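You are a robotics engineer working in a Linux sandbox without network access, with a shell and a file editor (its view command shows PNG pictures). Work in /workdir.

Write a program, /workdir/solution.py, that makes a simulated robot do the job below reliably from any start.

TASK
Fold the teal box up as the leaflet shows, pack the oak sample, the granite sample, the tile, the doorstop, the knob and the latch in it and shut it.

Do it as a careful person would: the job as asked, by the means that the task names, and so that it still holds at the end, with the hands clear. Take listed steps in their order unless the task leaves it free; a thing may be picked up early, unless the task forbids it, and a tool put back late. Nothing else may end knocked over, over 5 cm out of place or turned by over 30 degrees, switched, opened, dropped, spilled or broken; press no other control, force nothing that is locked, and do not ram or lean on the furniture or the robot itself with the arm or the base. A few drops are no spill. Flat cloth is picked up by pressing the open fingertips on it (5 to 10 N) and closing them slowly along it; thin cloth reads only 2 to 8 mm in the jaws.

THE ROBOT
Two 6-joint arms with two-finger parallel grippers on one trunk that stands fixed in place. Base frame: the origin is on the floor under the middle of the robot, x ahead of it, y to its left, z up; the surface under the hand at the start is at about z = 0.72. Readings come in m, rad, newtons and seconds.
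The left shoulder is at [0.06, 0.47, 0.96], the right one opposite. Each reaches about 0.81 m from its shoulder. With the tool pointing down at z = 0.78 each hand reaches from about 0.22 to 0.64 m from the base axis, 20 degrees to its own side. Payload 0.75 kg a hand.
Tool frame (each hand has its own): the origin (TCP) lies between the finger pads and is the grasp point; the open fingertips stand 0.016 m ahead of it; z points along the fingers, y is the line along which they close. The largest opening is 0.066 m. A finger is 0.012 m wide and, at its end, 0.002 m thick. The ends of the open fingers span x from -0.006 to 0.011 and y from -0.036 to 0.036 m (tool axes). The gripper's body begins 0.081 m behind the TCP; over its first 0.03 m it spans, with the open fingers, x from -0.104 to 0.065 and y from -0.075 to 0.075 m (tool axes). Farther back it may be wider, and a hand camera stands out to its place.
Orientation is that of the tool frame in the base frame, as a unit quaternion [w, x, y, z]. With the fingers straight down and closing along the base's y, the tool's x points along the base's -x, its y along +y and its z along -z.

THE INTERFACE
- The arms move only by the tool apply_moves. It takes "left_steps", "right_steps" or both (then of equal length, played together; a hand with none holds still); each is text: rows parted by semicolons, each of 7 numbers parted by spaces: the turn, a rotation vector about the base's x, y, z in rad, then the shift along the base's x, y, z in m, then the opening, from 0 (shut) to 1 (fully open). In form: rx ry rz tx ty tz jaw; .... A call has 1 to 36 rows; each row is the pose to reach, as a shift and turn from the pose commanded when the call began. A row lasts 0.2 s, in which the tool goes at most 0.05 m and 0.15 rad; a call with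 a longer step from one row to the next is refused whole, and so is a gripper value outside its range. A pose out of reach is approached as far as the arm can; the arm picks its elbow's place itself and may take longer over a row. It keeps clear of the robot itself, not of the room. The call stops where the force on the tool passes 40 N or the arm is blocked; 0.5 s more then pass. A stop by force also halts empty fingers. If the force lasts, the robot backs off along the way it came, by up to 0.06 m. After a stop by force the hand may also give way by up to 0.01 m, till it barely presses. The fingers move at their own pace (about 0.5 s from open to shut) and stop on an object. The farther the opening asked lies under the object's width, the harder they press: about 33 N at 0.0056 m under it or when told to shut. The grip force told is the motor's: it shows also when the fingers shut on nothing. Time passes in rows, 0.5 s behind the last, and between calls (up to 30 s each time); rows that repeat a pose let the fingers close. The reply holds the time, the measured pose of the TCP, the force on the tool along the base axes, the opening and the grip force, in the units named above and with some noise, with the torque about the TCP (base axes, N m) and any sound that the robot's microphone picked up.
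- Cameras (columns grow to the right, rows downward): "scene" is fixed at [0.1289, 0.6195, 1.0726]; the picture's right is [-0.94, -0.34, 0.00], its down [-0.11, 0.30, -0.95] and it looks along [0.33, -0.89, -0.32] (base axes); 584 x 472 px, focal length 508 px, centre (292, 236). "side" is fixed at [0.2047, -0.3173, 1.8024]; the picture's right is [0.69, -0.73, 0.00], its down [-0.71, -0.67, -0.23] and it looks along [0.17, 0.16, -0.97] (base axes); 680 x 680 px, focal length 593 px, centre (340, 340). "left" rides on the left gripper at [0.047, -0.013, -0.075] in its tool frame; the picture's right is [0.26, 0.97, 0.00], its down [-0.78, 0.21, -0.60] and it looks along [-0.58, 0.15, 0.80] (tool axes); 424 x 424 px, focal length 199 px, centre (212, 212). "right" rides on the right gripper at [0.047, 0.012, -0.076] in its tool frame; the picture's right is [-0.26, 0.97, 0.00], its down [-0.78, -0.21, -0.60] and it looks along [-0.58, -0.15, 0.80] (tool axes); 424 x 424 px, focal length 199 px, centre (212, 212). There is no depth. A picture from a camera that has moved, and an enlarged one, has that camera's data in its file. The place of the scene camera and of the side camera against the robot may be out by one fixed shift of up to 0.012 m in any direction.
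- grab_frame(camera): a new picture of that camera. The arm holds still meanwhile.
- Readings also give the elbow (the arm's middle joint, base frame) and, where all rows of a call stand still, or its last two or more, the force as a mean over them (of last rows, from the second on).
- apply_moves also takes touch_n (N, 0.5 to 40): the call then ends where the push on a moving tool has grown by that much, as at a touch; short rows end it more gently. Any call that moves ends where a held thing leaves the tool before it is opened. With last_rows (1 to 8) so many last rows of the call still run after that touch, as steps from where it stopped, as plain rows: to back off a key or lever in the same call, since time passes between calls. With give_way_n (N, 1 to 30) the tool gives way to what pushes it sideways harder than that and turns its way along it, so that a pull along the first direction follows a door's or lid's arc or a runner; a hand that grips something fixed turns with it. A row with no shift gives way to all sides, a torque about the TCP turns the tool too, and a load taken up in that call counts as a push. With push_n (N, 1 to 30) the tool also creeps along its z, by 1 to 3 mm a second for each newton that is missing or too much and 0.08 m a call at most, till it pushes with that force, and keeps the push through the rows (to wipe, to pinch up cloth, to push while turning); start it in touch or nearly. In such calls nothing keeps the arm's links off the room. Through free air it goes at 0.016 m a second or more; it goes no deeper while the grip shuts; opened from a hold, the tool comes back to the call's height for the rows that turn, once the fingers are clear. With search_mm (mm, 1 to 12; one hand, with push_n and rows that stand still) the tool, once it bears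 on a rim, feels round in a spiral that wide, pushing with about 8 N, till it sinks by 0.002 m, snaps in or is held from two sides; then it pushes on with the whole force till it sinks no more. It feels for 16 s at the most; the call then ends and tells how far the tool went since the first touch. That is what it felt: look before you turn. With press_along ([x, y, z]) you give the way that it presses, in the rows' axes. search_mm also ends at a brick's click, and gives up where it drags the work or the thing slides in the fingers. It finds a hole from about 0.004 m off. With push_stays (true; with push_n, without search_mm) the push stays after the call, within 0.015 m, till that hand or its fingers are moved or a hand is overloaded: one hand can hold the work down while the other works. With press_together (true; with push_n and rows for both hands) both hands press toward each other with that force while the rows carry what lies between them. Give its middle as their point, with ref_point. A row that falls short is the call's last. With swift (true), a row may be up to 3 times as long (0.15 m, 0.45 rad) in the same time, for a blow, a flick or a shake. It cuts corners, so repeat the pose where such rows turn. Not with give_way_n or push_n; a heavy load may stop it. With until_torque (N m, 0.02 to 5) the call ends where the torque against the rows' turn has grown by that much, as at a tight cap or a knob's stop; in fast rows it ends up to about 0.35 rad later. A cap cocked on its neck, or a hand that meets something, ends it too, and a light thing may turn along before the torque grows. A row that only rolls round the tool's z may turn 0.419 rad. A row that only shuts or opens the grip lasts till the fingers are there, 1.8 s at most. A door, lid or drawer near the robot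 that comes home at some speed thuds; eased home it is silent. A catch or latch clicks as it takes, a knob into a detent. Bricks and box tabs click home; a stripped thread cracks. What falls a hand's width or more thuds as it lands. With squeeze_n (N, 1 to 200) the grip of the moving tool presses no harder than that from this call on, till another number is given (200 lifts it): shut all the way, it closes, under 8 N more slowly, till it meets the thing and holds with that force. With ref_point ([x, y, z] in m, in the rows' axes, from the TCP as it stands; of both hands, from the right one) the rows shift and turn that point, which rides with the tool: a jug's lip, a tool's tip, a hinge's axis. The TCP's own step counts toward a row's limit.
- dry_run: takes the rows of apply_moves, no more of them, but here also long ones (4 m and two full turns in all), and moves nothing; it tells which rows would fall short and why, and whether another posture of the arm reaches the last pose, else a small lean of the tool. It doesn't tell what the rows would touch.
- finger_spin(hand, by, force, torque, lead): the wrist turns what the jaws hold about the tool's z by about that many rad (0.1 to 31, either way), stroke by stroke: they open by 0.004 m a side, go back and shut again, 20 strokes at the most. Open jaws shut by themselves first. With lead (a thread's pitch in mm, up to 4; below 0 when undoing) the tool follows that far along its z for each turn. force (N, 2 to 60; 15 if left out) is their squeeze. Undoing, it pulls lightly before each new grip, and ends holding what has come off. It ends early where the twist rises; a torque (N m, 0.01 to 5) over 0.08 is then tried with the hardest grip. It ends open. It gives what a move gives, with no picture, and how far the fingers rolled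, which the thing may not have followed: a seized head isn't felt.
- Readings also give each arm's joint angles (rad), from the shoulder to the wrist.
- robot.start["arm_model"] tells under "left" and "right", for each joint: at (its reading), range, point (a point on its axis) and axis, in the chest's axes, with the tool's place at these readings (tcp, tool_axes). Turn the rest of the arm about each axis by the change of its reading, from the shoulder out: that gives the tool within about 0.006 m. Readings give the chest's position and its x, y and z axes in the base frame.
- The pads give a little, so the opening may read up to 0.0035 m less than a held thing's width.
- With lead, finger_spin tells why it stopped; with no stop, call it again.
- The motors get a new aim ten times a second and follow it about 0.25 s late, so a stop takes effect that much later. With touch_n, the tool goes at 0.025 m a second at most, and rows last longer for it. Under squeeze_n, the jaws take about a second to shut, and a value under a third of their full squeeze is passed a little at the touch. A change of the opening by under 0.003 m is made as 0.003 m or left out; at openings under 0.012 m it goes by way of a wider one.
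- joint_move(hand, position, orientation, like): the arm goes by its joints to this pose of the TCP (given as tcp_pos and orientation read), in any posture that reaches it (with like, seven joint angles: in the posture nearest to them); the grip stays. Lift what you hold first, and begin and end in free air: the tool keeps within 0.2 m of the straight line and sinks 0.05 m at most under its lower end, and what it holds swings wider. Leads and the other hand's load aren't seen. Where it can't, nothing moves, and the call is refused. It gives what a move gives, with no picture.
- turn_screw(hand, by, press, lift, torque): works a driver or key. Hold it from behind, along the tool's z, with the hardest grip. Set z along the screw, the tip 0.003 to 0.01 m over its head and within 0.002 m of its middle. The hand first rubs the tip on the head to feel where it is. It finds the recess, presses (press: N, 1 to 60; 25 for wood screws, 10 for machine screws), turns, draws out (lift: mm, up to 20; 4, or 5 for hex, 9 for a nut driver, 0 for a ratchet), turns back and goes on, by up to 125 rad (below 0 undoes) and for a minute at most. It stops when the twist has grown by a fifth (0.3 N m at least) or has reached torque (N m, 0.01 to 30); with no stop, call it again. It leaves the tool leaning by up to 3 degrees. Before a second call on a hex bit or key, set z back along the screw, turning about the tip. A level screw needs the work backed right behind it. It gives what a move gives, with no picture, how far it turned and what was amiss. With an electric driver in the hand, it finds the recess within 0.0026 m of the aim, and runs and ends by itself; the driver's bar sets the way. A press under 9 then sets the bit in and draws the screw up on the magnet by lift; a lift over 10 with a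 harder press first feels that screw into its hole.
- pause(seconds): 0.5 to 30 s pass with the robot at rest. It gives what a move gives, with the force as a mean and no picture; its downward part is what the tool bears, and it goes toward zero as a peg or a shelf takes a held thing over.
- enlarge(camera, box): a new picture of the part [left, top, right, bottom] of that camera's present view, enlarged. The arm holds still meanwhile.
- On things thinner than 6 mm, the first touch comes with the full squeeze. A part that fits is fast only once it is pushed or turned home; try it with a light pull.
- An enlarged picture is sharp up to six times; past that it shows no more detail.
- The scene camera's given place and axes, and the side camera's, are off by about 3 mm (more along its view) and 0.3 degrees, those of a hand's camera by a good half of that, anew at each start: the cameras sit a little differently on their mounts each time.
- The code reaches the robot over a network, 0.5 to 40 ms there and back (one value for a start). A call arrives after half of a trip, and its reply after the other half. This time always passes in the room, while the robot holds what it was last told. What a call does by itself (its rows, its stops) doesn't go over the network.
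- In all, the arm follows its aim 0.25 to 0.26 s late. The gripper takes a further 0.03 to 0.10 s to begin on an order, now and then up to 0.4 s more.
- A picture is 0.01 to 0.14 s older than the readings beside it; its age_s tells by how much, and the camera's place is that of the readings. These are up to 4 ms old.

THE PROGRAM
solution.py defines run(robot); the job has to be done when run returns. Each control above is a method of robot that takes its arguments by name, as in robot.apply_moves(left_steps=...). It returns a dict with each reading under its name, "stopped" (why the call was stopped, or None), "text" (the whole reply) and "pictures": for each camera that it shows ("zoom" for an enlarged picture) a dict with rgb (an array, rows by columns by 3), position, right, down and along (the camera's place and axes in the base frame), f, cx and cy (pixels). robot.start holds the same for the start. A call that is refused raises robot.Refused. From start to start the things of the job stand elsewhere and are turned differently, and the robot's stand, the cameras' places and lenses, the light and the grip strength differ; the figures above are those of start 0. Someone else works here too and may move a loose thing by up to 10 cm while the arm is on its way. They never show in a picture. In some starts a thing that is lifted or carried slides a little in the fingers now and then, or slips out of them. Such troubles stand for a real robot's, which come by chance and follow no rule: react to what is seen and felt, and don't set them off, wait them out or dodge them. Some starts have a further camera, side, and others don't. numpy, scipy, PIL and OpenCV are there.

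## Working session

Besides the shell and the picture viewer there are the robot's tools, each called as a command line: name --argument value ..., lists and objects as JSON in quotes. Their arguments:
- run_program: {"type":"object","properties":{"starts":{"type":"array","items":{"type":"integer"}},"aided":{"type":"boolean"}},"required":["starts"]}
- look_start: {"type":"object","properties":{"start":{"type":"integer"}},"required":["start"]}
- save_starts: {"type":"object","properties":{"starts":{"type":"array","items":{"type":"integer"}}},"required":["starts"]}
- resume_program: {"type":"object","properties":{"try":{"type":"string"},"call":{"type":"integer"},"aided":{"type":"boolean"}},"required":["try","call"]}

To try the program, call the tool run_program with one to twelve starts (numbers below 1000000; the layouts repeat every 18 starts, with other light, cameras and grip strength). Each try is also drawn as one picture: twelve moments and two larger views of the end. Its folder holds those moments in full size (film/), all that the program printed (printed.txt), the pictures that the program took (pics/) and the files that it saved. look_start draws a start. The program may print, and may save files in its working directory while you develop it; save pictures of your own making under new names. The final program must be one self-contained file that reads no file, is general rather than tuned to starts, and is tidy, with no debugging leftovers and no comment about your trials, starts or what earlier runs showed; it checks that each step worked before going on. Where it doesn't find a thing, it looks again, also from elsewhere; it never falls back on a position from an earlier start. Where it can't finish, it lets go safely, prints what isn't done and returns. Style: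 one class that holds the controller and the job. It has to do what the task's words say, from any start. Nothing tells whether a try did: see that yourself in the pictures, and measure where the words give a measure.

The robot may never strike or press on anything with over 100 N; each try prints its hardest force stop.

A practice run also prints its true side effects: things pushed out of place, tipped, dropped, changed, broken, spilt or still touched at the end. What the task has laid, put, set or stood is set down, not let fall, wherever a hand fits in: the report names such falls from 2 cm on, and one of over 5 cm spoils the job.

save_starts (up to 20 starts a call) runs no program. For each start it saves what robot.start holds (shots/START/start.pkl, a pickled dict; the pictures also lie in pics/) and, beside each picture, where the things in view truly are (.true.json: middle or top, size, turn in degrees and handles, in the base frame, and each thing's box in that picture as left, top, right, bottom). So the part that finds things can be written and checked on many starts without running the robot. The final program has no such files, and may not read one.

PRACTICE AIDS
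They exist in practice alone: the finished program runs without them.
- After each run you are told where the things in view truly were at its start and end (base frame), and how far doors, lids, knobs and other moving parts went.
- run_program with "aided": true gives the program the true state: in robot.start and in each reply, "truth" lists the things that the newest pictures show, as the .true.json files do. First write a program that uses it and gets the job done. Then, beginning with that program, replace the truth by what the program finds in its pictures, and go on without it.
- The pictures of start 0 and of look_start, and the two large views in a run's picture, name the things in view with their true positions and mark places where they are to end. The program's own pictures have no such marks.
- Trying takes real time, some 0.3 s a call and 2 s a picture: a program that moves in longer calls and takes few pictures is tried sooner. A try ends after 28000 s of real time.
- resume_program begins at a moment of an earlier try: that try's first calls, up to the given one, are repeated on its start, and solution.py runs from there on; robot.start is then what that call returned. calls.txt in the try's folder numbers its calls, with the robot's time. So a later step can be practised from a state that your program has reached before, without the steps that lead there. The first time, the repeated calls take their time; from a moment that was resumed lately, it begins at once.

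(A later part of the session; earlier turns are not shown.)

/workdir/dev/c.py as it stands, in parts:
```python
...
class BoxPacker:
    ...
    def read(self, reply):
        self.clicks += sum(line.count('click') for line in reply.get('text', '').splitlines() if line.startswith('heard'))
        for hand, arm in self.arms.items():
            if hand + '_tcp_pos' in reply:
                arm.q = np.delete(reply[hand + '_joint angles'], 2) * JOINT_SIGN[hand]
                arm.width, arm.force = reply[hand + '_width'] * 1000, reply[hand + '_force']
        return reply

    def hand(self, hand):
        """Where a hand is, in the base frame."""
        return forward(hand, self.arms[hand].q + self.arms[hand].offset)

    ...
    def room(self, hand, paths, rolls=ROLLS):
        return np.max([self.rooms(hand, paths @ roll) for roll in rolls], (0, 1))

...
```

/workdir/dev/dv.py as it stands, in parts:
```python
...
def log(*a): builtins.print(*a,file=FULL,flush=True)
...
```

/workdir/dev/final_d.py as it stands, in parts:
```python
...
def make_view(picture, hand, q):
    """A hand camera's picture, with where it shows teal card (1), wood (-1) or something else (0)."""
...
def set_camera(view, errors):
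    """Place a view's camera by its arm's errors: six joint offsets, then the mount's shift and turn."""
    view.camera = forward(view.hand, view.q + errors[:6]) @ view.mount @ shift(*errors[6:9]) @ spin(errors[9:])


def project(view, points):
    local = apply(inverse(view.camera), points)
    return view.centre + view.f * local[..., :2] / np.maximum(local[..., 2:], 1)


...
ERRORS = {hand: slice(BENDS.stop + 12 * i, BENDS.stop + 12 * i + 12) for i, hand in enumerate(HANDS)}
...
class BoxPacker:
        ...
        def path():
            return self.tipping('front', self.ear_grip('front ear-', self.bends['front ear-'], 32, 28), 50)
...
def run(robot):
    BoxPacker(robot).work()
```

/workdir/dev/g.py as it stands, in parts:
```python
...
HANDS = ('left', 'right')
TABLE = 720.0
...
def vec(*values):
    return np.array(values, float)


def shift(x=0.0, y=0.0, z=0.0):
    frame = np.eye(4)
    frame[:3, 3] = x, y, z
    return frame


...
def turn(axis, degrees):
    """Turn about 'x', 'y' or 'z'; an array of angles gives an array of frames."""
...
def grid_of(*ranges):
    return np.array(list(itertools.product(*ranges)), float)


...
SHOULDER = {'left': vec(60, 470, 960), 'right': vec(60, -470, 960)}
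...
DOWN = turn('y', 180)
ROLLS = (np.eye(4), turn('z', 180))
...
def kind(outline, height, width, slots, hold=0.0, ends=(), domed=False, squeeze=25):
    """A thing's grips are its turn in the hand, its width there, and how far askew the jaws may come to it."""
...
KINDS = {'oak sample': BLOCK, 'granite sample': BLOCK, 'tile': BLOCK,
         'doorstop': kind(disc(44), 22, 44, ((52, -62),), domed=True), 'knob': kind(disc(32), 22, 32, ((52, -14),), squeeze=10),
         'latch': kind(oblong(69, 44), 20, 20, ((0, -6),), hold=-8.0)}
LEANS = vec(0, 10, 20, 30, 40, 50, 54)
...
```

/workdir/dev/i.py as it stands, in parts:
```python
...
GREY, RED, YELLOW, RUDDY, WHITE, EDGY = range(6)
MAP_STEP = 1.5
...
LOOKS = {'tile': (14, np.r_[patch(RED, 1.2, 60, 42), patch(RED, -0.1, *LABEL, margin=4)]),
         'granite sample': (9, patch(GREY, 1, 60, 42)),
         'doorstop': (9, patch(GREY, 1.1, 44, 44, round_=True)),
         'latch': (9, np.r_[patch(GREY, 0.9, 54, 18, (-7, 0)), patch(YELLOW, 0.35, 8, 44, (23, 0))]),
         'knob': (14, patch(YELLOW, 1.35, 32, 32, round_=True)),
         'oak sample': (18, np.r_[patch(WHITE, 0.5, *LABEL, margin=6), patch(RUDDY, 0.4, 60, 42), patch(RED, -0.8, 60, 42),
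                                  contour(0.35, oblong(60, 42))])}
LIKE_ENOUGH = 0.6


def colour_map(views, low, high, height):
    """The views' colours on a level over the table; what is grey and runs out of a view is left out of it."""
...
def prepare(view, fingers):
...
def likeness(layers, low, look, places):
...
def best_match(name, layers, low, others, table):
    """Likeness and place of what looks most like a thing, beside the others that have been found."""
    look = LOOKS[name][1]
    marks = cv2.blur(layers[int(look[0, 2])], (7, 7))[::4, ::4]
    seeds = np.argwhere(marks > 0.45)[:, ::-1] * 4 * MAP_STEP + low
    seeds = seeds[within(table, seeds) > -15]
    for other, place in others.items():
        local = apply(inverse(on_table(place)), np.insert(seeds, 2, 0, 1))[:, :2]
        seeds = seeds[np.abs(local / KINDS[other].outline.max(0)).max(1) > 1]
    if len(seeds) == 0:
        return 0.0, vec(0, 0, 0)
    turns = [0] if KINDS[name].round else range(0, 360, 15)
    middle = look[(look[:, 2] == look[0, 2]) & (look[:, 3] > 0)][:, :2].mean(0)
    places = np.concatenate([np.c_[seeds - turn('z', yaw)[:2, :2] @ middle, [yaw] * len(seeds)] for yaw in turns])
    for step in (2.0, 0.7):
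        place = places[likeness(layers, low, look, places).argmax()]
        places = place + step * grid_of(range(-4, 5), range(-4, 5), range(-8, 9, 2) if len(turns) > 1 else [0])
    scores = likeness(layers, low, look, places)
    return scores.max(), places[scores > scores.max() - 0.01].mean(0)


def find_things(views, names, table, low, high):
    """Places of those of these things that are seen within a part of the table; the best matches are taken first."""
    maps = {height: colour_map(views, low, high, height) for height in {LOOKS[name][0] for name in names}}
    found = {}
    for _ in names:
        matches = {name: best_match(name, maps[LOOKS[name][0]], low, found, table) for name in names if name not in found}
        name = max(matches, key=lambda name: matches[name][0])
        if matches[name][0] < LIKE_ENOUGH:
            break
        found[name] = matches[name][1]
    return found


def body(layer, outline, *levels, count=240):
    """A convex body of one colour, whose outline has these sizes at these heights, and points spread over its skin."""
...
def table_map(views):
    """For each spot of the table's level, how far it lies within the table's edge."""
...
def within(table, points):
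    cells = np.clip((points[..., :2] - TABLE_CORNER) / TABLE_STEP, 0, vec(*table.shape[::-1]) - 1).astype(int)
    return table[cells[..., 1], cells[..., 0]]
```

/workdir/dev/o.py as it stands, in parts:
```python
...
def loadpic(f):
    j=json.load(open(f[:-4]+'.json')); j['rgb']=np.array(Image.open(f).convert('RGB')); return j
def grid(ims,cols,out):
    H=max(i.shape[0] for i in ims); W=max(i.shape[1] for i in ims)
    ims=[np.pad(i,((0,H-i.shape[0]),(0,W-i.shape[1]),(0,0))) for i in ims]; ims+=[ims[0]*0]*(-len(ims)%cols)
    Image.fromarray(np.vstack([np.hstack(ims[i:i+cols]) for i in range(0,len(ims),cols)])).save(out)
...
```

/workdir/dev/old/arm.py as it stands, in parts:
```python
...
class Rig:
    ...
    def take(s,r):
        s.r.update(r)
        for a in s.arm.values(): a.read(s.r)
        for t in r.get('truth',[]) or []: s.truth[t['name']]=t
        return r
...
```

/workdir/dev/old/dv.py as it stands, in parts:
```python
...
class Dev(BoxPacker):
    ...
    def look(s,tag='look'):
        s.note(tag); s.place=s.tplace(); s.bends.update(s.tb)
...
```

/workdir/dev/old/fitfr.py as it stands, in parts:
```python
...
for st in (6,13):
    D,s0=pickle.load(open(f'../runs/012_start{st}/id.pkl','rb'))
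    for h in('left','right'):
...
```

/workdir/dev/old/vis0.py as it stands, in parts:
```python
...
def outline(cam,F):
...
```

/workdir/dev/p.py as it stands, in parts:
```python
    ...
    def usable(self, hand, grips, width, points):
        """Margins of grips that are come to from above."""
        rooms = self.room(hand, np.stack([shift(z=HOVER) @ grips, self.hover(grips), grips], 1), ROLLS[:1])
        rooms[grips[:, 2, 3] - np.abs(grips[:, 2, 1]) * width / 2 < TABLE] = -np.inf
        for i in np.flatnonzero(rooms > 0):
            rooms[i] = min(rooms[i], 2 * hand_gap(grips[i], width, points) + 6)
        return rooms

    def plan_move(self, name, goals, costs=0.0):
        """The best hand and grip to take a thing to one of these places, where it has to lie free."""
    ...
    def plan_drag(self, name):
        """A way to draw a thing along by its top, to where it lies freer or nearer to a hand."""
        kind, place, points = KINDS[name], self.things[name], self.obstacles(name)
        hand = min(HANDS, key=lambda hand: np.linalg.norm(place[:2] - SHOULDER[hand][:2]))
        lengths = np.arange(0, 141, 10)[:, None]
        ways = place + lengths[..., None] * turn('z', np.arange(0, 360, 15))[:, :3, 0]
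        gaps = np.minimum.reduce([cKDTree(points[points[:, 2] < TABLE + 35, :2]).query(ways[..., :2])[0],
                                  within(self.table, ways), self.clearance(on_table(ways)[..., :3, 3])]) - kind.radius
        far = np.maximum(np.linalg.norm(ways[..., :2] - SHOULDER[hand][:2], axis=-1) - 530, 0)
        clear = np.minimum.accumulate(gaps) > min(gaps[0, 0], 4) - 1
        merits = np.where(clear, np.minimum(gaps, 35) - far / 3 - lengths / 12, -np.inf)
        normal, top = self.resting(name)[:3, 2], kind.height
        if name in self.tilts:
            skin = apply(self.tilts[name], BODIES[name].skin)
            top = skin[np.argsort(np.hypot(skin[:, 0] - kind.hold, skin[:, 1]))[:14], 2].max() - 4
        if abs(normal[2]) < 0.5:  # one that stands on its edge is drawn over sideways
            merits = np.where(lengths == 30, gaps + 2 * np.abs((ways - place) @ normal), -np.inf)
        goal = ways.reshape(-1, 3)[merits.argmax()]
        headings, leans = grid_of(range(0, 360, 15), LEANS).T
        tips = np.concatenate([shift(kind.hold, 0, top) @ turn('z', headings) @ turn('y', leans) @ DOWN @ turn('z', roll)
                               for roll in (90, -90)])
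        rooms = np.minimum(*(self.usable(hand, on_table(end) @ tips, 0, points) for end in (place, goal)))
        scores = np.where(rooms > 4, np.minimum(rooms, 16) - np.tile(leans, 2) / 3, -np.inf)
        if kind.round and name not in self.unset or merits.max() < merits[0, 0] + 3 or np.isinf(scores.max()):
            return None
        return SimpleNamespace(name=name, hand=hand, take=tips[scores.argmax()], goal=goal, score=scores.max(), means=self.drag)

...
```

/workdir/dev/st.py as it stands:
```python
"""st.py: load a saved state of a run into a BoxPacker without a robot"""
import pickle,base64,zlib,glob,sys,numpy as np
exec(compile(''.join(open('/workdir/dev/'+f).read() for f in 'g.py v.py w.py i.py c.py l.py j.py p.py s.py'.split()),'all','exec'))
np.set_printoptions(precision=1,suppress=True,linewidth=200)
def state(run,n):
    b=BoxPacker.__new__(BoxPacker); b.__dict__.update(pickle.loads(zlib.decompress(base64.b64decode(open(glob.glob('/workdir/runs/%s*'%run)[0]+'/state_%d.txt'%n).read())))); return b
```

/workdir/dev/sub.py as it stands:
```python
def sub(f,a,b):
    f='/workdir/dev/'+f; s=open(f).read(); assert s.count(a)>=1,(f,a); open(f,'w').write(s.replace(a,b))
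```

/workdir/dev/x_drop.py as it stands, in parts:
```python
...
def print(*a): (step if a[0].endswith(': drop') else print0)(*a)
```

View /tmp/a.png

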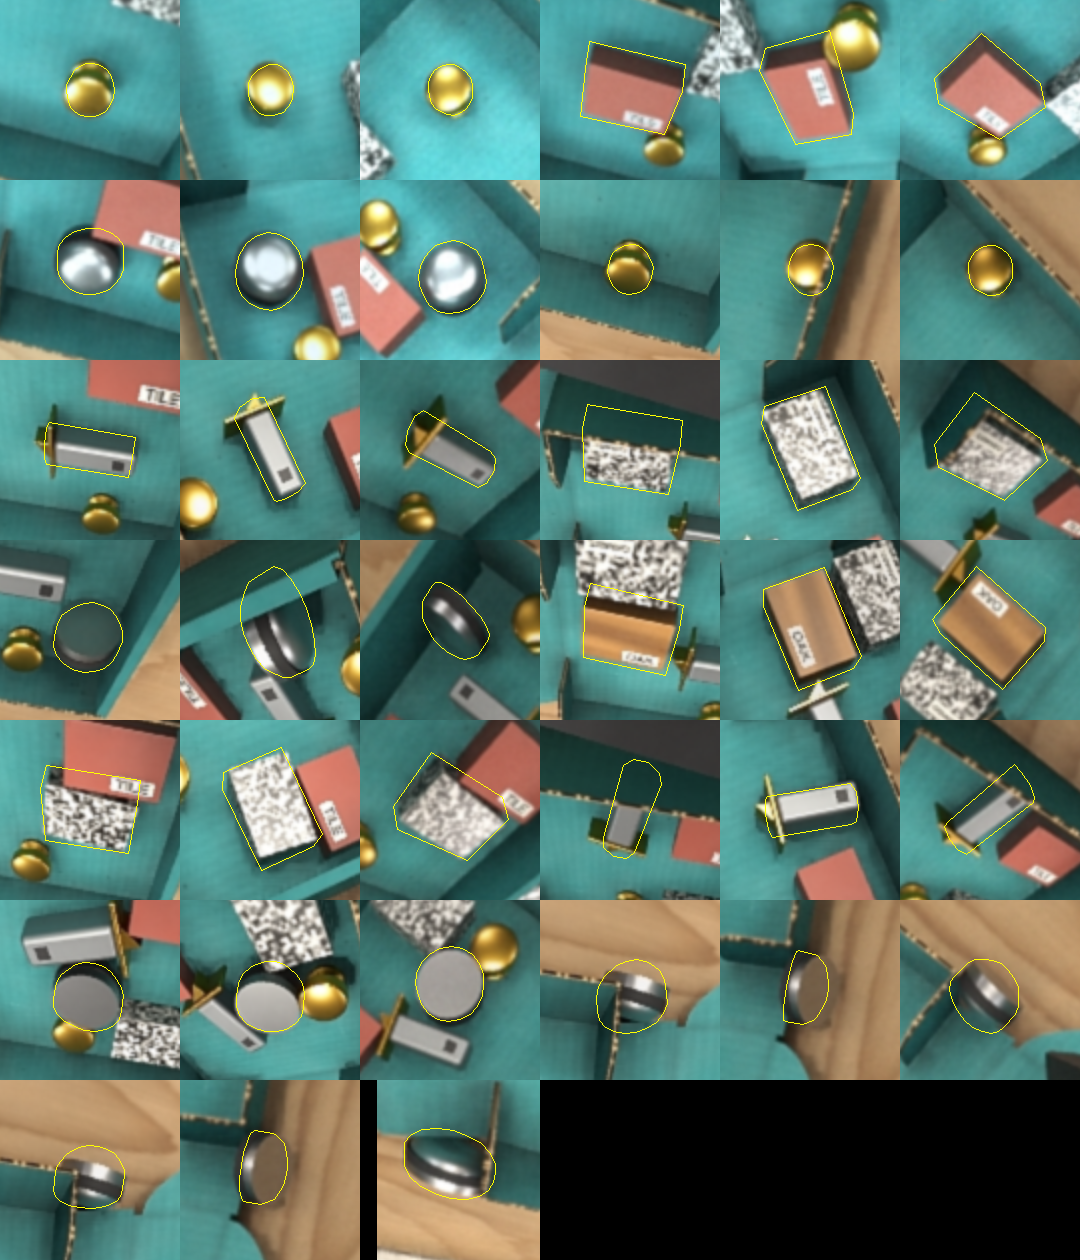

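```bash
cd /workdir/dev; cat > t44.py <<'E'
"""t44 run...: first search for the things, offline"""
import sys; A=sys.argv[1:]
exec(open('/workdir/dev/o.py').read())
def load(R):
    L=pickle.load(open(R+'/log.pkl','rb')); rec=[r for r in L['rec'] if 'n' in r]
    pics=sorted((f for f in glob.glob(R+'/pics/*.png') if '/000_' not in f),key=lambda f:int(os.path.basename(f).split('_')[0])); out=[]
    k=[i for i,r in enumerate(rec) if r['by'] not in('find_blank','calibrate','look_for_things')]; rec=rec[:k[0]] if k else rec
    if not rec or rec[-1]['by']!='look_for_things' or len(pics)<len(rec): return None,None
    for r,f in zip(rec,pics):
        if r['by']=='find_blank': continue
        v=make_view(loadpic(f),r['hand'],r['q']); set_camera(v,rec[-1]['state'][ERRORS[r['hand']]]); v.by=r['by']; out.append(prepare(v,L['fingers'][r['hand']]))
    return out,rec[-1]
if __name__=='__main__':
  ims=[]
  for R in [R for a in A for R in sorted(glob.glob('/workdir/runs/%s*'%a)) if os.path.exists(R+'/log.pkl')]:
    views,r=load(R)
    if not views: continue
    table=table_map(views); low,high=vec(150,-450),vec(800,520); out=[]
    maps={h:colour_map(views,low,high,h) for h in {l[0] for l in LOOKS.values()}}
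    for n in LOOKS:
        sc,p=best_match(n,maps[LOOKS[n][0]],low,{k:v for k,v in r['tt'].items() if k!=n},table); e=np.linalg.norm((p-r['tt'][n])[:2])
        out.append('%s %.2f%s'%(n[:3],sc,'!%.0f'%e if e>14 else ''))
    t=r['tt']['oak sample']; look=LOOKS['oak sample'][1]
    print(R[-12:],len(views),*out,'parts',*['%.2f'%likeness(maps[18],low,look[look[:,2]==l],p[None])[0] for l in (WHITE,RUDDY,RED,EDGY)],flush=True)
    if len(A)==1 and 'start' in A[0]:
        for v in views:
            x,y=project(v,vec(*t[:2],TABLE+18)).astype(int)
            if 20<x<404 and 20<y<404: ims.append(cv2.resize(np.pad(v.image.astype('u1'),((50,50),(50,50),(0,0)))[y:y+100,x:x+100],(150,150)))
        x,y=((t[:2]-low)/MAP_STEP).astype(int)
        for l in range(6): ims.append(cv2.resize(cv2.cvtColor((255*maps[18][l][y-50:y+50,x-50:x+50]).astype('u1'),cv2.COLOR_GRAY2RGB),(150,150)))
        grid(ims,6,'/tmp/a.png')
E
python3 t44.py 108_start162
```

```text
108_start162 26 til 0.80!16 gra 0.77 doo 0.77 lat 0.73 kno 0.78 oak 0.58 parts 0.20 0.11 0.00 0.28
```

View /tmp/a.png

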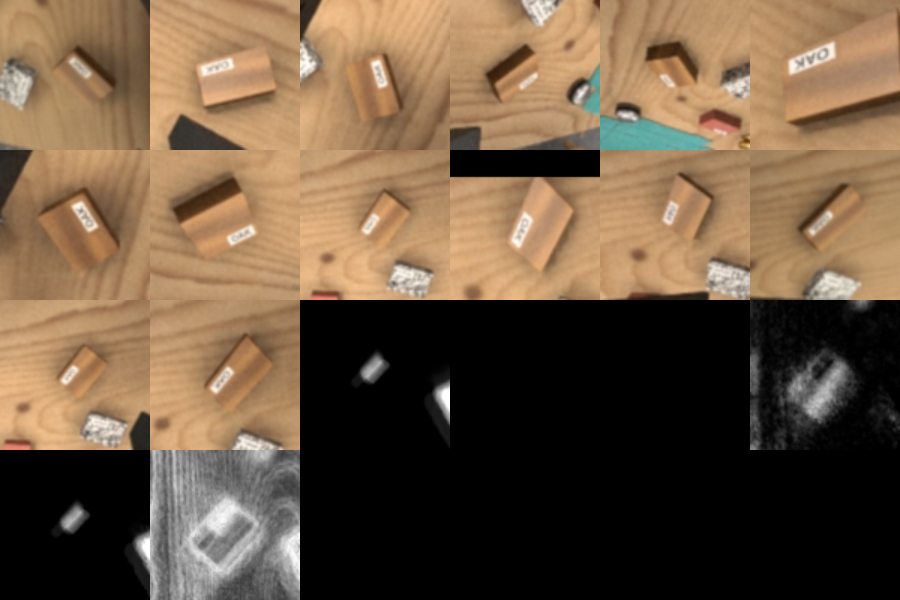

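```bash
cd /workdir/dev; cat > t45.py <<'E'
import sys; A=sys.argv[1:]; __name__='x'; exec(open('t44.py').read())
for R in [R for a in A for R in sorted(glob.glob('/workdir/runs/%s*'%a)) if os.path.exists(R+'/log.pkl')]:
    views,r=load(R)
    if not views or len(r['tt'])<6: continue
    table=table_map(views); low,high=vec(150,-450),vec(800,520); out=[]
    maps={h:colour_map(views,low,high,h) for h in {l[0] for l in LOOKS.values()}}
    for n in LOOKS:
        sc,p=best_match(n,maps[LOOKS[n][0]],low,{k:v for k,v in r['tt'].items() if k!=n},table); e=np.linalg.norm((p-r['tt'][n])[:2])
        m=maps[LOOKS[n][0]].copy(); x,y=((r['tt'][n][:2]-low)/MAP_STEP).astype(int); m[:,max(y-40,0):y+40,max(x-40,0):x+40]=0
        s2,_=best_match(n,m,low,{k:v for k,v in r['tt'].items() if k!=n},table)
        out.append('%s %.0f/%.0f%s'%(n[:3],100*sc,100*s2,'!%.0f'%e if e>14 else ''))
    print(R[-12:],len(views),*out,r['state'][:3]-r['tplace'],flush=True)
E
timeout 550 python3 t45.py 098 099 108
```

```text
108_start153 16 til 93/0 gra 76/56 doo 91/52 lat 87/47 kno 108/0 oak 88/48 [-4.9 -3.  -0.4]
108_start154 17 til 94/0 gra 92/54 doo 88/58 lat 84/52 kno 99/25 oak 80/55 [-4.4  5.6  0.2]
108_start155 17 til 87/0 gra 71/56 doo 91/44 lat 76/42 kno 91/41 oak 82/42 [-4.3 -0.1 -0.2]
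108_start156 17 til 94/0!16 gra 91/56 doo 92/61 lat 90/50 kno 98/0 oak 73/64 [11.5 10.4  0.8]
108_start158 17 til 76/0 gra 89/56 doo 93/59 lat 87/51 kno 98/27 oak 80/41 [ 3.2 -1.1 -0. ]
108_start162 26 til 80/0!16 gra 77/53 doo 77/56 lat 73/42 kno 78/0 oak 58/43 [-0.6  6.5  0.2]
```

```bash
cd /workdir/dev; ls -d ../runs/09[0-9]* ../runs/10[0-3]* | tr '\n' ' ' | sed 's#../runs/##g'; ls ../runs/099_start150 ../runs/099_start150/pics | head -20; df -h /workdir | tail -1; cat > t46.py <<'E'
import sys; A=sys.argv[1:]; __name__='x'; exec(open('t44.py').read())
for R in [R for a in A for R in sorted(glob.glob('/workdir/runs/%s*'%a))]:
    views,r=load(R); table=table_map(views); print(R[-12:],r['state'][ERRORS['left']]*([1e3]*6+[1]*6),r['state'][ERRORS['right']]*([1e3]*6+[1]*6))
    for n in ('oak sample','tile'):
      t=r['tt'][n]; out=[]
      for v in views:
        low,high=t[:2]-62,t[:2]+62
        sc,p=best_match(n,colour_map([v],low,high,LOOKS[n][0]),low,{},table)
        if sc>.3: out.append('%s%s %.0f[%.0f %.0f]'%(v.hand[0],v.by[0],100*sc,*(p-t)[:2]))
      print(n,*out)
E
python3 t46.py 108_start162 108_start156
```

```text
090_start114 091_start114 092_start91 093_start119 093_start120 093_start121 093_start122 093_start124 094_start125 094_start126 094_start127 094_start128 094_start129 094_start130 094_start131 094_start132 094_start133 094_start134 095_start120 096_start135 096_start136 096_start137 096_start138 096_start139 096_start140 096_start141 096_start142 097_start135 098_start139 099_start143 099_start144 099_start145 099_start146 099_start147 099_start148 099_start149 099_start150 100_start145 101_start145 102_start151 102_start152 102_start153 102_start154 102_start155 102_start156 102_start157 102_start158 102_start159 102_start160 103_start161 103_start162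 103_start163 103_start164 103_start165 103_start166 103_start167 103_start168 103_start169 103_start170 ../runs/099_start150:
calls.txt
film.png
full.txt
log.pkl
printed.txt
solution.py
state_100.txt
state_121.txt
state_138.txt
state_153.txt
state_208.txt
state_264.txt
state_278.txt
state_312.txt
state_329.txt
state_383.txt
state_401.txt
state_417.txt
state_439.txt
/dev/vda        252G  3.6G   78G   5% /
108_start162 [ 26.  -26.4  26.8 -34.8  16.8  12.5  -0.6  -3.1  -0.2   0.    0.    0. ] [-6.8 -3.5  4.2 48.7 -8.9 18.1  0.1  1.5 -3.4  0.   0.   0. ]
oak sample rc 74[-5 5] lc 93[-3 6] lc 90[-1 13] lc 86[-3 3] lc 89[-4 8] lc 86[-3 2] ll 83[-4 12] ll 91[3 13] ll 90[-13 17] rl 78[-6 8] ll 85[-2 8] ll 86[3 12]
tile rc 92[-7 7] rc 93[-14 6] lc 95[-4 13] lc 102[-1 9] lc 88[-4 15] lc 87[-15 11] lc 99[-4 6] lc 55[-21 2] ll 98[-8 14] ll 103[2 15] ll 102[-3 18] ll 100[-6 17] rl 96[-4 7] rl 40[19 -4] ll 98[-6 10] ll 93[0 14] ll 102[-5 17]
108_start156 [ 49.2 -13.   19.8 -79.1  -0.7  59.1   0.2   0.2  -0.   -0.    0.    0. ] [ 12.7  -1.6   4.7  24.6 -82.6  40.4  -2.2  -0.7  -3.7  -0.   -0.    0. ]
oak sample rc 90[7 12] rc 84[8 11] rc 77[7 13] lc 76[6 8] lc 83[6 11] lc 81[2 13] lc 82[5 11] ll 79[2 15] ll 85[3 15]
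tile lc 91[-4 7] lc 93[1 13] lc 33[4 -12] lc 101[-9 17] ll 99[-9 16] ll 103[-1 15] ll 101[-6 17]ls: cannot access '../runs/099_start150/pics': No such file or directory
```

```bash
cd /workdir/dev; cat > t47.py <<'E'
import sys; A=sys.argv[1:]; __name__='x'; exec(open('t44.py').read())
for R in [R for a in A for R in sorted(glob.glob('/workdir/runs/%s*'%a)) if os.path.exists(R+'/log.pkl')]:
    views,r=load(R); table=table_map(views); low,high=vec(150,-450),vec(800,520); res=collections.defaultdict(list)
    for g in [views]+[[v] for v in views if v.by[0]=='l']:
      maps={h:colour_map(g,low,high,h) for h in {l[0] for l in LOOKS.values()}}
      for n in LOOKS:
        m=maps[LOOKS[n][0]].copy(); x,y=((r['tt'][n][:2]-low)/MAP_STEP).astype(int); m[:,max(y-40,0):y+40,max(x-40,0):x+40]=0
        s2,p=best_match(n,m,low,{k:v for k,v in r['tt'].items() if k!=n},table); k=min(r['tt'],key=lambda k:np.linalg.norm((r['tt'][k]-p)[:2])); d=np.linalg.norm((r['tt'][k]-p)[:2])
        res[n].append((s2,'%.0f@%s'%(100*s2,k[:3]+'%.0f'%d if d<50 else '%.0f,%.0f'%tuple(p[:2]))))
    print(R[-3:],*['%s %s %s;'%(n[:3],l[0][1],max(l[1:])[1]) for n,l in res.items() if max(l)[0]>.4],flush=True)
E
timeout 550 python3 t47.py 108
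```

```text
153 gra 56@doo11 56@doo11; doo 52@gra17 52@gra18; lat 47@gra27 50@gra29; oak 48@gra8 50@gra10;
154 gra 54@doo13 14@oak32; doo 58@gra22 61@gra22; lat 52@gra28 55@gra28; oak 55@gra13 57@gra13;
155 gra 56@doo12 57@doo12; doo 44@gra23 56@gra26; lat 42@gra17 57@gra32; kno 41@238,325 0@0,0; oak 42@gra12 56@357,-113;
156 gra 56@doo13 56@doo16; doo 61@gra22 67@gra22; lat 50@gra32 55@gra33; oak 64@til43 76@til44;
158 gra 56@doo12 55@doo13; doo 59@gra21 67@gra21; lat 51@gra28 55@gra30; oak 41@gra16 59@610,-84;
162 gra 53@doo11 60@doo12; doo 56@gra22 68@gra24; lat 42@gra32 55@gra31; kno 0@0,0 58@lat21; oak 43@gra11 57@331,-163;
```

```bash
cd /workdir/dev; cat > /tmp/e.py <<'E'
import sys; sys.path.insert(0,'.')
from sub import sub
sub('i.py','''    """Places of those of these things that are seen within a part of the table; the best matches are taken first."""
    maps = {height: colour_map(views, low, high, height) for height in {LOOKS[name][0] for name in names}}
    found = {}
    for _ in names:
        matches = {name: best_match(name, maps[LOOKS[name][0]], low, found, table) for name in names if name not in found}
        name = max(matches, key=lambda name: matches[name][0])
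        if matches[name][0] < LIKE_ENOUGH:
            break
        found[name] = matches[name][1]
    return found
''','''    """Places of those of these things that are seen within a part of the table; the best matches are taken first.

    What is too blurred in the merged views is sought in the latest ones alone."""
    found = {}
    for group, enough in ((views, 0.6), *(([view], 0.68) for view in views[:0:-1][:5])):
        maps = {height: colour_map(group, low, high, height) for height in {LOOKS[name][0] for name in names if name not in found}}
        while matches := {name: best_match(name, maps[LOOKS[name][0]], low, found, table) for name in names if name not in found}:
            name = max(matches, key=lambda name: matches[name][0])
            if matches[name][0] < enough:
                break
            found[name] = matches[name][1]
    return found
''')
sub('i.py',"LIKE_ENOUGH = 0.6\n","")
sub('i.py',"np.abs(local / KINDS[other].outline.max(0)).max(1) > 1","(np.abs(local) - KINDS[other].outline.max(0)).max(1) > 4")
E
python3 /tmp/e.py; grep -n LIKE_ENOUGH *.py | grep -v final; cat > t48.py <<'E'
import sys; A=sys.argv[1:]; __name__='x'; exec(open('t44.py').read())
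for R in [R for a in A for R in sorted(glob.glob('/workdir/runs/%s*'%a))]:
    views,r=load(R); views=views[:17]; table=table_map(views); t0=time.time(); f=find_things(views,LOOKS,table,vec(150,-450),vec(800,520))
    print(R[-3:],{n[:3]:(p-r['tt'][n])[:2].round().tolist() for n,p in f.items()},'%.1f'%(time.time()-t0))
E
python3 t48.py 108; sed -n 255,302p g.py; grep -n "HAND_HULL\b.*=\|OPEN_HULL.*=" -A3 g.py | head -30; grep -n "def hand_gap" -A16 g.py
```

```text
153 {'kno': [-0.0, -2.0], 'til': [-0.0, -6.0], 'doo': [1.0, -6.0], 'oak': [-2.0, -3.0], 'lat': [3.0, -10.0], 'gra': [5.0, -11.0]} 2.8
154 {'kno': [-7.0, 5.0], 'til': [-10.0, 6.0], 'gra': [-4.0, 4.0], 'doo': [-7.0, 3.0], 'lat': [-1.0, 4.0], 'oak': [-6.0, 4.0]} 2.4
155 {'doo': [-3.0, -1.0], 'kno': [1.0, -3.0], 'til': [1.0, -1.0], 'oak': [-2.0, -1.0], 'lat': [-2.0, 1.0], 'gra': [0.0, -3.0]} 2.6
156 {'kno': [0.0, 11.0], 'til': [-5.0, 15.0], 'doo': [4.0, 7.0], 'gra': [5.0, 9.0], 'lat': [3.0, 11.0], 'oak': [5.0, 12.0]} 2.7
158 {'kno': [6.0, -2.0], 'doo': [5.0, -2.0], 'gra': [5.0, -4.0], 'lat': [7.0, 1.0], 'til': [5.0, -3.0], 'oak': [6.0, -2.0]} 2.5
162 {'til': [-3.0, 15.0], 'doo': [-3.0, 5.0], 'gra': [1.0, 11.0], 'lat': [2.0, 9.0], 'kno': [-3.0, 10.0], 'oak': [-13.0, 17.0]} 2.4
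    """Hand that points at a hinge from `angle`, its tips `out` from it and `off` to the outer side."""
    return hinge @ turn('y', -angle) @ shift(out, along, -off) @ turn('y', -90) @ turn('z', 90)


def along_outline(outline, step, height):
    edges = [np.linspace(a, b, int(np.linalg.norm(b - a) / step) + 1, endpoint=False)
             for a, b in zip(outline, np.roll(outline, -1, 0))]
    return np.insert(np.concatenate(edges), 2, height, axis=1)


def rim_points(bends, step=20.0):
    """Points all round every panel, in the box's frame."""
    return np.concatenate([apply(frame, along_outline(PANELS[name].outline, step, CARD / 2))
                           for name, frame in folded(bends).items()])


# ---------------------------------------------------------------- the things to pack
def oblong(length, width, middle=0.0):
    return np.array([(middle + x * length / 2, y * width / 2) for x, y in ((-1, -1), (1, -1), (1, 1), (-1, 1))])


def disc(diameter):
    angles = np.radians(np.arange(0, 360, 20))
    return diameter / 2 * np.c_[np.cos(angles), np.sin(angles)]


def kind(outline, height, width, slots, hold=0.0, ends=(), domed=False, squeeze=25):
    """A thing's grips are its turn in the hand, its width there, and how far askew the jaws may come to it."""
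    round_ = len(outline) > 4
    grips = [(0, width, np.arange(0, 360, 20))] if round_ \
        else [(about, width, vec(0, 14, 26, -14, -26)) for about in (0, 180)] + [(about, 60, vec(0)) for about in ends]
    return SimpleNamespace(outline=outline, height=height, slots=slots, hold=hold, round=round_, grips=grips,
                           domed=domed, squeeze=squeeze, radius=np.linalg.norm(outline, axis=1).max())


BLOCK = kind(oblong(60, 42), 18, 42, ((-50, 44), (-50, -56), (50, 44)), ends=(90, 270))
KINDS = {'oak sample': BLOCK, 'granite sample': BLOCK, 'tile': BLOCK,
         'doorstop': kind(disc(44), 22, 44, ((52, -62),), domed=True), 'knob': kind(disc(32), 22, 32, ((52, -14),), squeeze=10),
         'latch': kind(oblong(69, 44), 20, 20, ((0, -6),), hold=-8.0)}
LEANS = vec(0, 10, 20, 30, 40, 50, 54)
DEPTHS = vec(0, 1, 2, 3.5, 4.5, 5.5, -4)  # how far past a thing's middle the hand goes at each lean
HOVER = 70.0


def stowed(name, spots):
    """Whether a thing at these spots of the box lies in the tray, clear of where the lid's flaps come down."""
    x, y, _ = np.moveaxis(apply(on_table(spots), np.insert(KINDS[name].outline, 2, 0, 1)), -1, 0)
    return np.all((np.abs(x) < 85) & (y < 85) & (y > -105), axis=-1)
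104:HAND_HULL = np.array(
105-    [(x, y, -65) for x in (-28, 28) for y in (-45, 45)]
106-    + [(x, y, z) for x in (-66, 63) for y in (-75, 75) for z in (-96, -126)]
107-    + [(-110, y, z) for y in (-30, 30) for z in (-100, -160)]
--
109:OPEN_HULL = np.r_[HAND_HULL, [(0, side * (38 + 0.36 * back), -back) for side in (-1, 1) for back in (25, 45, 65, 85)]]
110-PLATE_FRONT, PLATE_TOP = 180.0, 833.0
111-NEAREST_LEAFLET = 540.0  # the hands keep short of this till the leaflet has been seen
112-
114:def hand_gap(frames, width, points):
115-    """For each hand frame, how far the nearest of these points stays from the hand and from what its jaws close on."""
116-    x, y, z = np.moveaxis(apply(inverse(frames), points), -1, 0)
117-    y, back = np.abs(y), -z
118-    finger = np.maximum.reduce([np.abs(x) - 7 - 0.31 * back, y - width / 2 - 2 - 0.36 * back, z, back - 96])
119-    rail = np.maximum.reduce([np.abs(x) - 65, y - 75, 96 - back, back - 128])
120-    wrist = np.maximum.reduce([np.abs(x + 25) - 85, y - 35, 96 - back, back - 240])
121-    return np.minimum(finger, np.minimum(rail, wrist)).min(-1)
122-
123-
124-def chain(hand, q):
125-    """Frames of the six joints and, last, of the hand."""
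126-    frame, frames = shift(*SHOULDER[hand]), []
127-    for axis, angle, link in zip(JOINT_AXES, np.moveaxis(np.degrees(q), -1, 0), LINKS):
128-        frame = frame @ turn(axis, angle)
129-        frames.append(frame)
130-        frame = frame @ shift(*link)
```

```bash
cd /workdir/dev; cat > t49.py <<'E'
from st import *
import time
b=state('108_start155',781); b.attempt=5; print(b.place,b.things,b.leaflet[:2,3],[ (y,max(x for x in range(300,900,5) if within(b.table,vec(x,y))>0)) for y in (-100,0,200,400)])
b.packed={}; b.place=vec(340,-200,0)
for name,yaw in (('granite sample',90),('granite sample',0),('doorstop',0),('knob',0),('latch',90)):
    print(name,yaw)
    for x in range(600,721,20):
        row=''
        for y in range(-60,241,60):
            b.things={name:vec(x,y,yaw)}
            p=b.plan_move(name,vec(400,250,0)+grid_of([0],[0],range(0,360,45))) or b.plan_drag(name)
            row+=' %-6s'%(p.means.__name__[0]+p.hand[0]+'%.0f'%np.degrees(np.arccos(-p.take[2,2])) if p else '-')
        print(x,row,flush=True)
E
time python3 t49.py; python3 - <<'E'
import pickle,numpy as np
L=pickle.load(open('/workdir/dev/layouts.pkl','rb')); print(type(L), list(L.items())[0] if isinstance(L,dict) else L[0])
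E
```

```text
<class 'dict'> (0, {'place': array([ 379., -295.,  -12.]), 'things': {'oak sample': array([353., 124., -48.]), 'granite sample': array([ 447.,  144., -120.]), 'tile': array([473.,   2., -15.]), 'doorstop': array([322., -50., 122.]), 'knob': array([556., -50.,  93.]), 'latch': array([ 618.,  115., -141.])}, 'leaflet': array([ 647. , -226.6,  -10. ]), 'table': array([[-294.00012, -290.9846 , -287.0001 , ..., -408.4729 , -411.4884 ,
        -414.5039 ],
       [-290.9846 , -287.0001 , -283.9846 , ..., -404.4884 , -407.50394,
        -410.5194 ],
       [-287.0001 , -283.9846 , -280.0001 , ..., -400.5039 , -403.5194 ,
        -406.42642],
       ...,
       [-455.36438, -454.37988, -453.3954 , ..., -436.73645, -437.72095,
        -438.70544],
       [-460.36438, -459.37988, -458.3954 , ..., -441.73645, -442.72095,
        -443.70544],
       [-465.36438, -464.37988, -463.3954 , ..., -446.73645, -447.72095,
        -448.70544]], shape=(340, 200), dtype=float32)})Traceback (most recent call last):
  File "/workdir/dev/t49.py", line 3, in <module>
    b=state('108_start155',781); b.attempt=5; print(b.place,b.things,b.leaflet[:2,3],[ (y,max(x for x in range(300,900,5) if within(b.table,vec(x,y))>0)) for y in (-100,0,200,400)])
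                                                                                          ~~~^^^^^^^^^^^^^^^^^^^^^^^^^^^^^^^^^^^^^^^^^^^^^^^^^^^^^^^^^^^
ValueError: max() iterable argument is empty

real	0m0.571s
user	0m0.719s
sys	0m0.045s
```

```bash
cd /workdir/dev; sed -i 's/(-100,0,200,400)/(-100,0,200)/' t49.py; time python3 t49.py; python3 - <<'E'
import pickle,numpy as np
L=pickle.load(open('/workdir/dev/layouts.pkl','rb'))
d=sorted(((min(np.hypot(p[0]-60,abs(p[1])-470),999),k,n[:4],p[:2].astype(int).tolist()) for k,l in L.items() for n,p in l['things'].items()),reverse=True)
print([(int(a),*r) for a,*r in d[:10]])
E
```

```text
[339.6 -43.2   4.9] {'granite sample': array([643.5,  11. ,  -3.9])} [ 605.  -303.2] [(-100, 845), (0, 850), (200, 855)]
granite sample 90
600  dr30   dl50   ll40   ll30   ll20   ll0   
620  dr30   dl54   ll54   ll30   ll30   ll20  
640  -      -      dl50   ll54   ll30   ll30  
660  -      -      dl50   ll54   ll30   ll20  
680  -      -      -      dl50   ll50   ll30  
700  -      -      -      dl50   ll54   ll40  
720  -      -      -      -      dl50   ll54  
granite sample 0
600  dr30   ll54   ll40   ll30   ll10   ll0   
620  dr30   dl54   ll54   ll30   ll20   ll10  
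640  -      -      ll54   ll50   ll30   ll20  
660  -      -      dl50   ll50   ll30   ll20  
680  -      -      -      ll54   ll50   ll30  
700  -      -      -      dl50   ll54   ll40  
720  -      -      -      -      ll54   ll54  
doorstop 0
600  -      ll54   ll40   ll20   ll10   ll0   
620  -      -      ll40   ll30   ll20   ll10  
640  -      -      ll54   ll40   ll20   ll20  
660  -      -      -      ll40   ll30   ll20  
680  -      -      -      ll54   ll40   ll30  
700  -      -      -      -      ll54   ll40  
720  -      -      -      -      ll54   ll54  
knob 0
600  -      ll54   ll40   ll20   ll10   ll0   
620  -      -      ll40   ll30   ll20   ll10  
640  -      -      ll54   ll30   ll20   ll20  
660  -      -      -      ll40   ll30   ll20  
680  -      -      -      ll54   ll40   ll30  
700  -      -      -      -      ll54   ll40  
720  -      -      -      -      ll54   ll54  
latch 90
600  dr30   dl50   ll50   ll30   ll30   ll10  
620  dr30   -      ll54   ll40   ll30   ll20  
640  -      -      dl50   ll54   ll30   ll30  
660  -      -      dl54   dl40   ll54   ll30  
680  -      -      -      dl50   dl30   ll54  
700  -      -      -      dl54   dl40   dl30  
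720  -      -      -      -      dl50   dl40  
[(690, 15, 'knob', [569, 3]), (690, 10, 'latc', [638, 92]), (684, 9, 'latc', [590, 37]), (684, 7, 'knob', [600, -50]), (679, 4, 'door', [583, -36]), (678, 17, 'knob', [640, 118]), (674, 11, 'gran', [578, -38]), (665, 9, 'gran', [595, -75]), (661, 0, 'latc', [618, 115]), (654, 14, 'tile', [658, 203])]
real	0m9.366s
user	0m9.493s
sys	0m0.052s
```

```bash
cd /workdir/dev; grep -n "^def shift" -A8 g.py; grep -n "^def grid_of" -A3 g.py; cat > /tmp/e.py <<'E'
import sys; sys.path.insert(0,'.')
from sub import sub
sub('p.py','''        headings, leans = grid_of(range(0, 360, 15), LEANS).T
        tips = np.concatenate([shift(kind.hold, 0, top) @ turn('z', headings) @ turn('y', leans) @ DOWN @ turn('z', roll)
                               for roll in (90, -90)])
''','''        headings, leans, rolls, nearer = grid_of(range(0, 360, 15), (*LEANS, 58, 62), (90, -90, 0, 180), (0, 1)).T
        tips = shift(kind.hold, 0, top) @ turn('z', headings) @ shift(nearer * kind.grips[0][1] / (8 if kind.round else 4)) \\
            @ turn('y', leans) @ DOWN @ turn('z', rolls)
''')
sub('p.py',"np.minimum(rooms, 16) - np.tile(leans, 2) / 3,","np.minimum(rooms, 16) - leans / 3 - 9 * (rolls % 180 == 0) - 14 * nearer,")
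sub('p.py',"if kind.round and name not in self.unset or merits.max()","if merits.max()")
E
python3 /tmp/e.py; time python3 t49.py
```

```text
28:def shift(x=0.0, y=0.0, z=0.0):
29-    frame = np.eye(4)
30-    frame[:3, 3] = x, y, z
31-    return frame
32-
33-
34-def spin(rotvec):
35-    frame = np.eye(4)
36-    frame[:3, :3] = Rotation.from_rotvec(rotvec).as_matrix()
79:def grid_of(*ranges):
80-    return np.array(list(itertools.product(*ranges)), float)
81-
82-
[339.6 -43.2   4.9] {'granite sample': array([643.5,  11. ,  -3.9])} [ 605.  -303.2] [(-100, 845), (0, 850), (200, 855)]
granite sample 90Traceback (most recent call last):
  File "/workdir/dev/t49.py", line 11, in <module>
    p=b.plan_move(name,vec(400,250,0)+grid_of([0],[0],range(0,360,45))) or b.plan_drag(name)
                                                                           ~~~~~~~~~~~^^^^^^
  File "all", line 1919, in plan_drag
  File "all", line 30, in shift
ValueError: setting an array element with a sequence. The requested array would exceed the maximum number of dimension of 1.

real	0m0.540s
user	0m0.655s
sys	0m0.071s
```

```bash
cd /workdir/dev; cat > /tmp/e.py <<'E'
import sys; sys.path.insert(0,'.')
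from sub import sub
sub('p.py','''        tips = shift(kind.hold, 0, top) @ turn('z', headings) @ shift(nearer * kind.grips[0][1] / (8 if kind.round else 4)) \\
            @ turn('y', leans) @ DOWN @ turn('z', rolls)
''','''        tips = shift(kind.hold, 0, top) @ turn('z', headings)
        tips[nearer > 0] @= shift(kind.grips[0][1] / (8 if kind.round else 4))
        tips = tips @ turn('y', leans) @ DOWN @ turn('z', rolls)
''')
E
python3 /tmp/e.py; time python3 t49.py
```

```text
[339.6 -43.2   4.9] {'granite sample': array([643.5,  11. ,  -3.9])} [ 605.  -303.2] [(-100, 845), (0, 850), (200, 855)]
granite sample 90
600  dr30   dl50   ll40   ll30   ll20   ll0   
620  dr30   dl54   ll54   ll30   ll30   ll20  
640  dr40   -      dl50   ll54   ll30   ll30  
660  dr40   -      dl50   ll54   ll30   ll20  
680  -      -      dl54   dl50   ll50   ll30  
700  -      -      -      dl50   ll54   ll40  
720  -      -      -      -      dl50   ll54  
granite sample 0
600  dr30   ll54   ll40   ll30   ll10   ll0   
620  dr30   dl54   ll54   ll30   ll20   ll10  
640  dr40   -      ll54   ll50   ll30   ll20  
660  dr40   -      dl50   ll50   ll30   ll20  
680  -      -      dl54   ll54   ll50   ll30  
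700  -      -      -      dl50   ll54   ll40  
720  -      -      -      -      ll54   ll54  
doorstop 0
600  dr30   ll54   ll40   ll20   ll10   ll0   
620  dr30   dl54   ll40   ll30   ll20   ll10  
640  dr40   -      ll54   ll40   ll20   ll20  
660  -      -      dl50   ll40   ll30   ll20  
680  -      -      -      ll54   ll40   ll30  
700  -      -      -      dl50   ll54   ll40  
720  -      -      -      -      ll54   ll54  
knob 0
600  dr30   ll54   ll40   ll20   ll10   ll0   
620  dr30   dl54   ll40   ll30   ll20   ll10  
640  dr40   -      ll54   ll30   ll20   ll20  
660  -      -      dl50   ll40   ll30   ll20  
680  -      -      -      ll54   ll40   ll30  
700  -      -      -      dl50   ll54   ll40  
720  -      -      -      -      ll54   ll54  
latch 90
600  dr30   dl50   ll50   ll30   ll30   ll10  
620  dr30   dl54   ll54   ll40   ll30   ll20  
640  dr40   -      dl50   ll54   ll30   ll30  
660  dr40   -      dl54   dl40   ll54   ll30  
680  dr54   -      -      dl50   dl30   ll54  
700  -      -      -      dl54   dl40   dl30  
720  -      -      -      -      dl50   dl40  
real	0m14.735s
user	0m14.636s
sys	0m0.047s
```

```bash
cd /workdir/dev; sed -n 84,108p g.py; grep -n "^def backward" -A26 g.py; grep -n "^def lift" -A18 g.py; cat > /tmp/t.py <<'E'
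from st import *
b=state('108_start155',781); print(b.arms['left'].offset*1e3,b.arms['right'].offset*1e3)
for hand in HANDS:
  u=(vec(640,0)-SHOULDER[hand][:2]); h=np.degrees(np.arctan2(-u[1],-u[0])); u/=np.linalg.norm(u)
  for roll in (90,-90,0,180):
    out=[]
    for lean in (40,50,54,58,62,66,70):
        def ok(d,full):
            t=shift(*(SHOULDER[hand][:2]+d*u),TABLE+18)@turn('z',h)@turn('y',lean)@DOWN@turn('z',roll)
            return (b.usable(hand,t[None],0,np.zeros((1,3)))[0] if full else b.room(hand,t[None],ROLLS[:1]))>(4 if full else 0)
        out.append([max([d for d in range(660,800,3) if ok(d,f)],default=0) for f in (1,0)])
    print(hand,roll,out)
E
python3 - < /tmp/t.py
```

```text
    """Frame of a place (x, y, yaw) on the table, or of an array of them."""
    pose = np.asarray(pose, float)
    frame = turn('z', pose[..., 2])
    frame[..., :2, 3] = pose[..., :2]
    frame[..., 2, 3] = TABLE
    return frame


# ---------------------------------------------------------------- the arms
# A hand's frame has the tool's axes and lies midway between the fingertips.
SHOULDER = {'left': vec(60, 470, 960), 'right': vec(60, -470, 960)}
JOINT_SIGN = {'left': vec(-1, 1, 1, -1, 1, -1), 'right': np.ones(6)}
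JOINT_AXES = 'zyyzyz'
LINKS = ((0, 0, 0), (59.5, 0, 300), (0, 0, 300), (0, 0, 0), (0, 0, 0), (0, 0, 199.8))
JOINT_LOW = vec(-3.05, -1.81, 0.35, -3.05, -1.83, -3.05)
JOINT_HIGH = vec(3.05, 1.22, 3.10, 3.05, 2.19, 3.05)
JOINT_STIFFNESS = vec(150, 300, 230, 25, 170, 15) * 1000  # N mm per rad
TIPS = shift(2, 0, 15)
DOWN = turn('y', 180)
ROLLS = (np.eye(4), turn('z', 180))
HAND_HULL = np.array(
    [(x, y, -65) for x in (-28, 28) for y in (-45, 45)]
    + [(x, y, z) for x in (-66, 63) for y in (-75, 75) for z in (-96, -126)]
    + [(-110, y, z) for y in (-30, 30) for z in (-100, -160)]
    + [(x, y, z) for x in (-35, 35) for y in (-35, 35) for z in (-155, -185, -215)], float)
138:def backward(hand, frames):
139-    """Joint angles for hand frames, in both postures of the wrist (first axis)."""
140-    wrist = (frames @ inverse(shift(*LINKS[5]) @ TIPS))[..., :3, 3] - SHOULDER[hand]
141-    out, up = np.hypot(wrist[..., 0], wrist[..., 1]), wrist[..., 2]
142-    upper, lower, crook = np.hypot(59.5, 300), 300.0, np.arctan2(59.5, 300)
143-    bend = np.arccos(np.clip((out ** 2 + up ** 2 - upper ** 2 - lower ** 2) / (2 * upper * lower), -1, 1))
144-    q1 = np.arctan2(wrist[..., 1], wrist[..., 0])
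145-    q2 = np.arctan2(out, up) - np.arctan2(lower * np.sin(bend), upper + lower * np.cos(bend)) - crook
146-    q3 = bend + crook
147-    m = turn('y', -np.degrees(q2 + q3)) @ turn('z', -np.degrees(q1)) @ frames
148-    q4, q6 = np.arctan2(m[..., 1, 2], m[..., 0, 2]), np.arctan2(m[..., 2, 1], -m[..., 2, 0])
149-    q5 = np.arccos(np.clip(m[..., 2, 2], -1, 1))
150-    return np.stack([np.stack([q1, q2, q3, q4, q5, q6], -1),
151-                     np.stack([q1, q2, q3, q4 - np.copysign(np.pi, q4), -q5, q6 - np.copysign(np.pi, q6)], -1)])
152-
153-
154-def follow(hand, frame, like):
155-    """Joint angles for a frame near the posture `like`, with the wrist bent the same way."""
156-    return like + (backward(hand, frame)[int(like[4] < 0)] - like + np.pi) % (2 * np.pi) - np.pi
157-
158-
159-def joint_rates(hand, q):
160-    """For each joint, how the fingertips shift and the hand turns with it."""
161-    frames = chain(hand, q)
162-    axes = np.array([frame[:3, 'xyz'.index(axis)] for frame, axis in zip(frames, JOINT_AXES)])
163-    return np.c_[np.cross(axes, frames[6, :3, 3] - frames[:6, :3, 3]), axes]
164-
171:def lift(hand, q, height):
172-    """Postures by which a hand goes about straight up, till no part of it is lower than this over the table."""
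173-    path = [q]
174-    while len(path) < 14 and lowest(hand, q) < height:
175-        rates = joint_rates(hand, q) * vec(1, 1, 1, 150, 150, 150)
176-        q = q + np.linalg.solve(rates @ rates.T + 500 * np.eye(6), rates[:, 2] * 22)
177-        path.append(q := np.clip(q, JOINT_LOW + 0.04, JOINT_HIGH - 0.04))
178-    return np.array(path)
179-
180-
181-# ---------------------------------------------------------------- the box
182-# Its frame lies on the table under the middle of the floor; y points to the front wall.
183-CARD = 3.0
184-
185-
186-def make_panels():
187-    """Each panel's parent, its hinge (x outward, z up) and its outline, all in the flat blank."""
188-    def whole(half):
189-        return half + [(-x, y) for x, y in half[::-1]]
[-19.6  -7.1   9.5  26.1 -35.6 -69.3] [ -2.4  -2.2  -0.5  -6.9  27.3 -40.7]
left 90 [[717, 720], [729, 735], [732, 738], [690, 738], [0, 738], [0, 0], [0, 0]]
left -90 [[717, 720], [729, 735], [732, 738], [690, 738], [0, 738], [0, 0], [0, 0]]
left 0 [[0, 0], [0, 0], [0, 0], [0, 0], [0, 0], [0, 0], [0, 0]]
left 180 [[714, 717], [729, 732], [732, 735], [687, 738], [723, 738], [729, 735], [0, 0]]
right 90 [[717, 720], [732, 735], [672, 738], [708, 738], [0, 738], [0, 0], [0, 0]]
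right -90 [[717, 720], [732, 735], [672, 738], [708, 738], [0, 738], [0, 0], [0, 0]]
right 0 [[0, 0], [0, 0], [0, 0], [0, 0], [0, 0], [0, 0], [0, 0]]
right 180 [[717, 717], [732, 735], [735, 738], [708, 738], [735, 738], [732, 735], [0, 0]]
```

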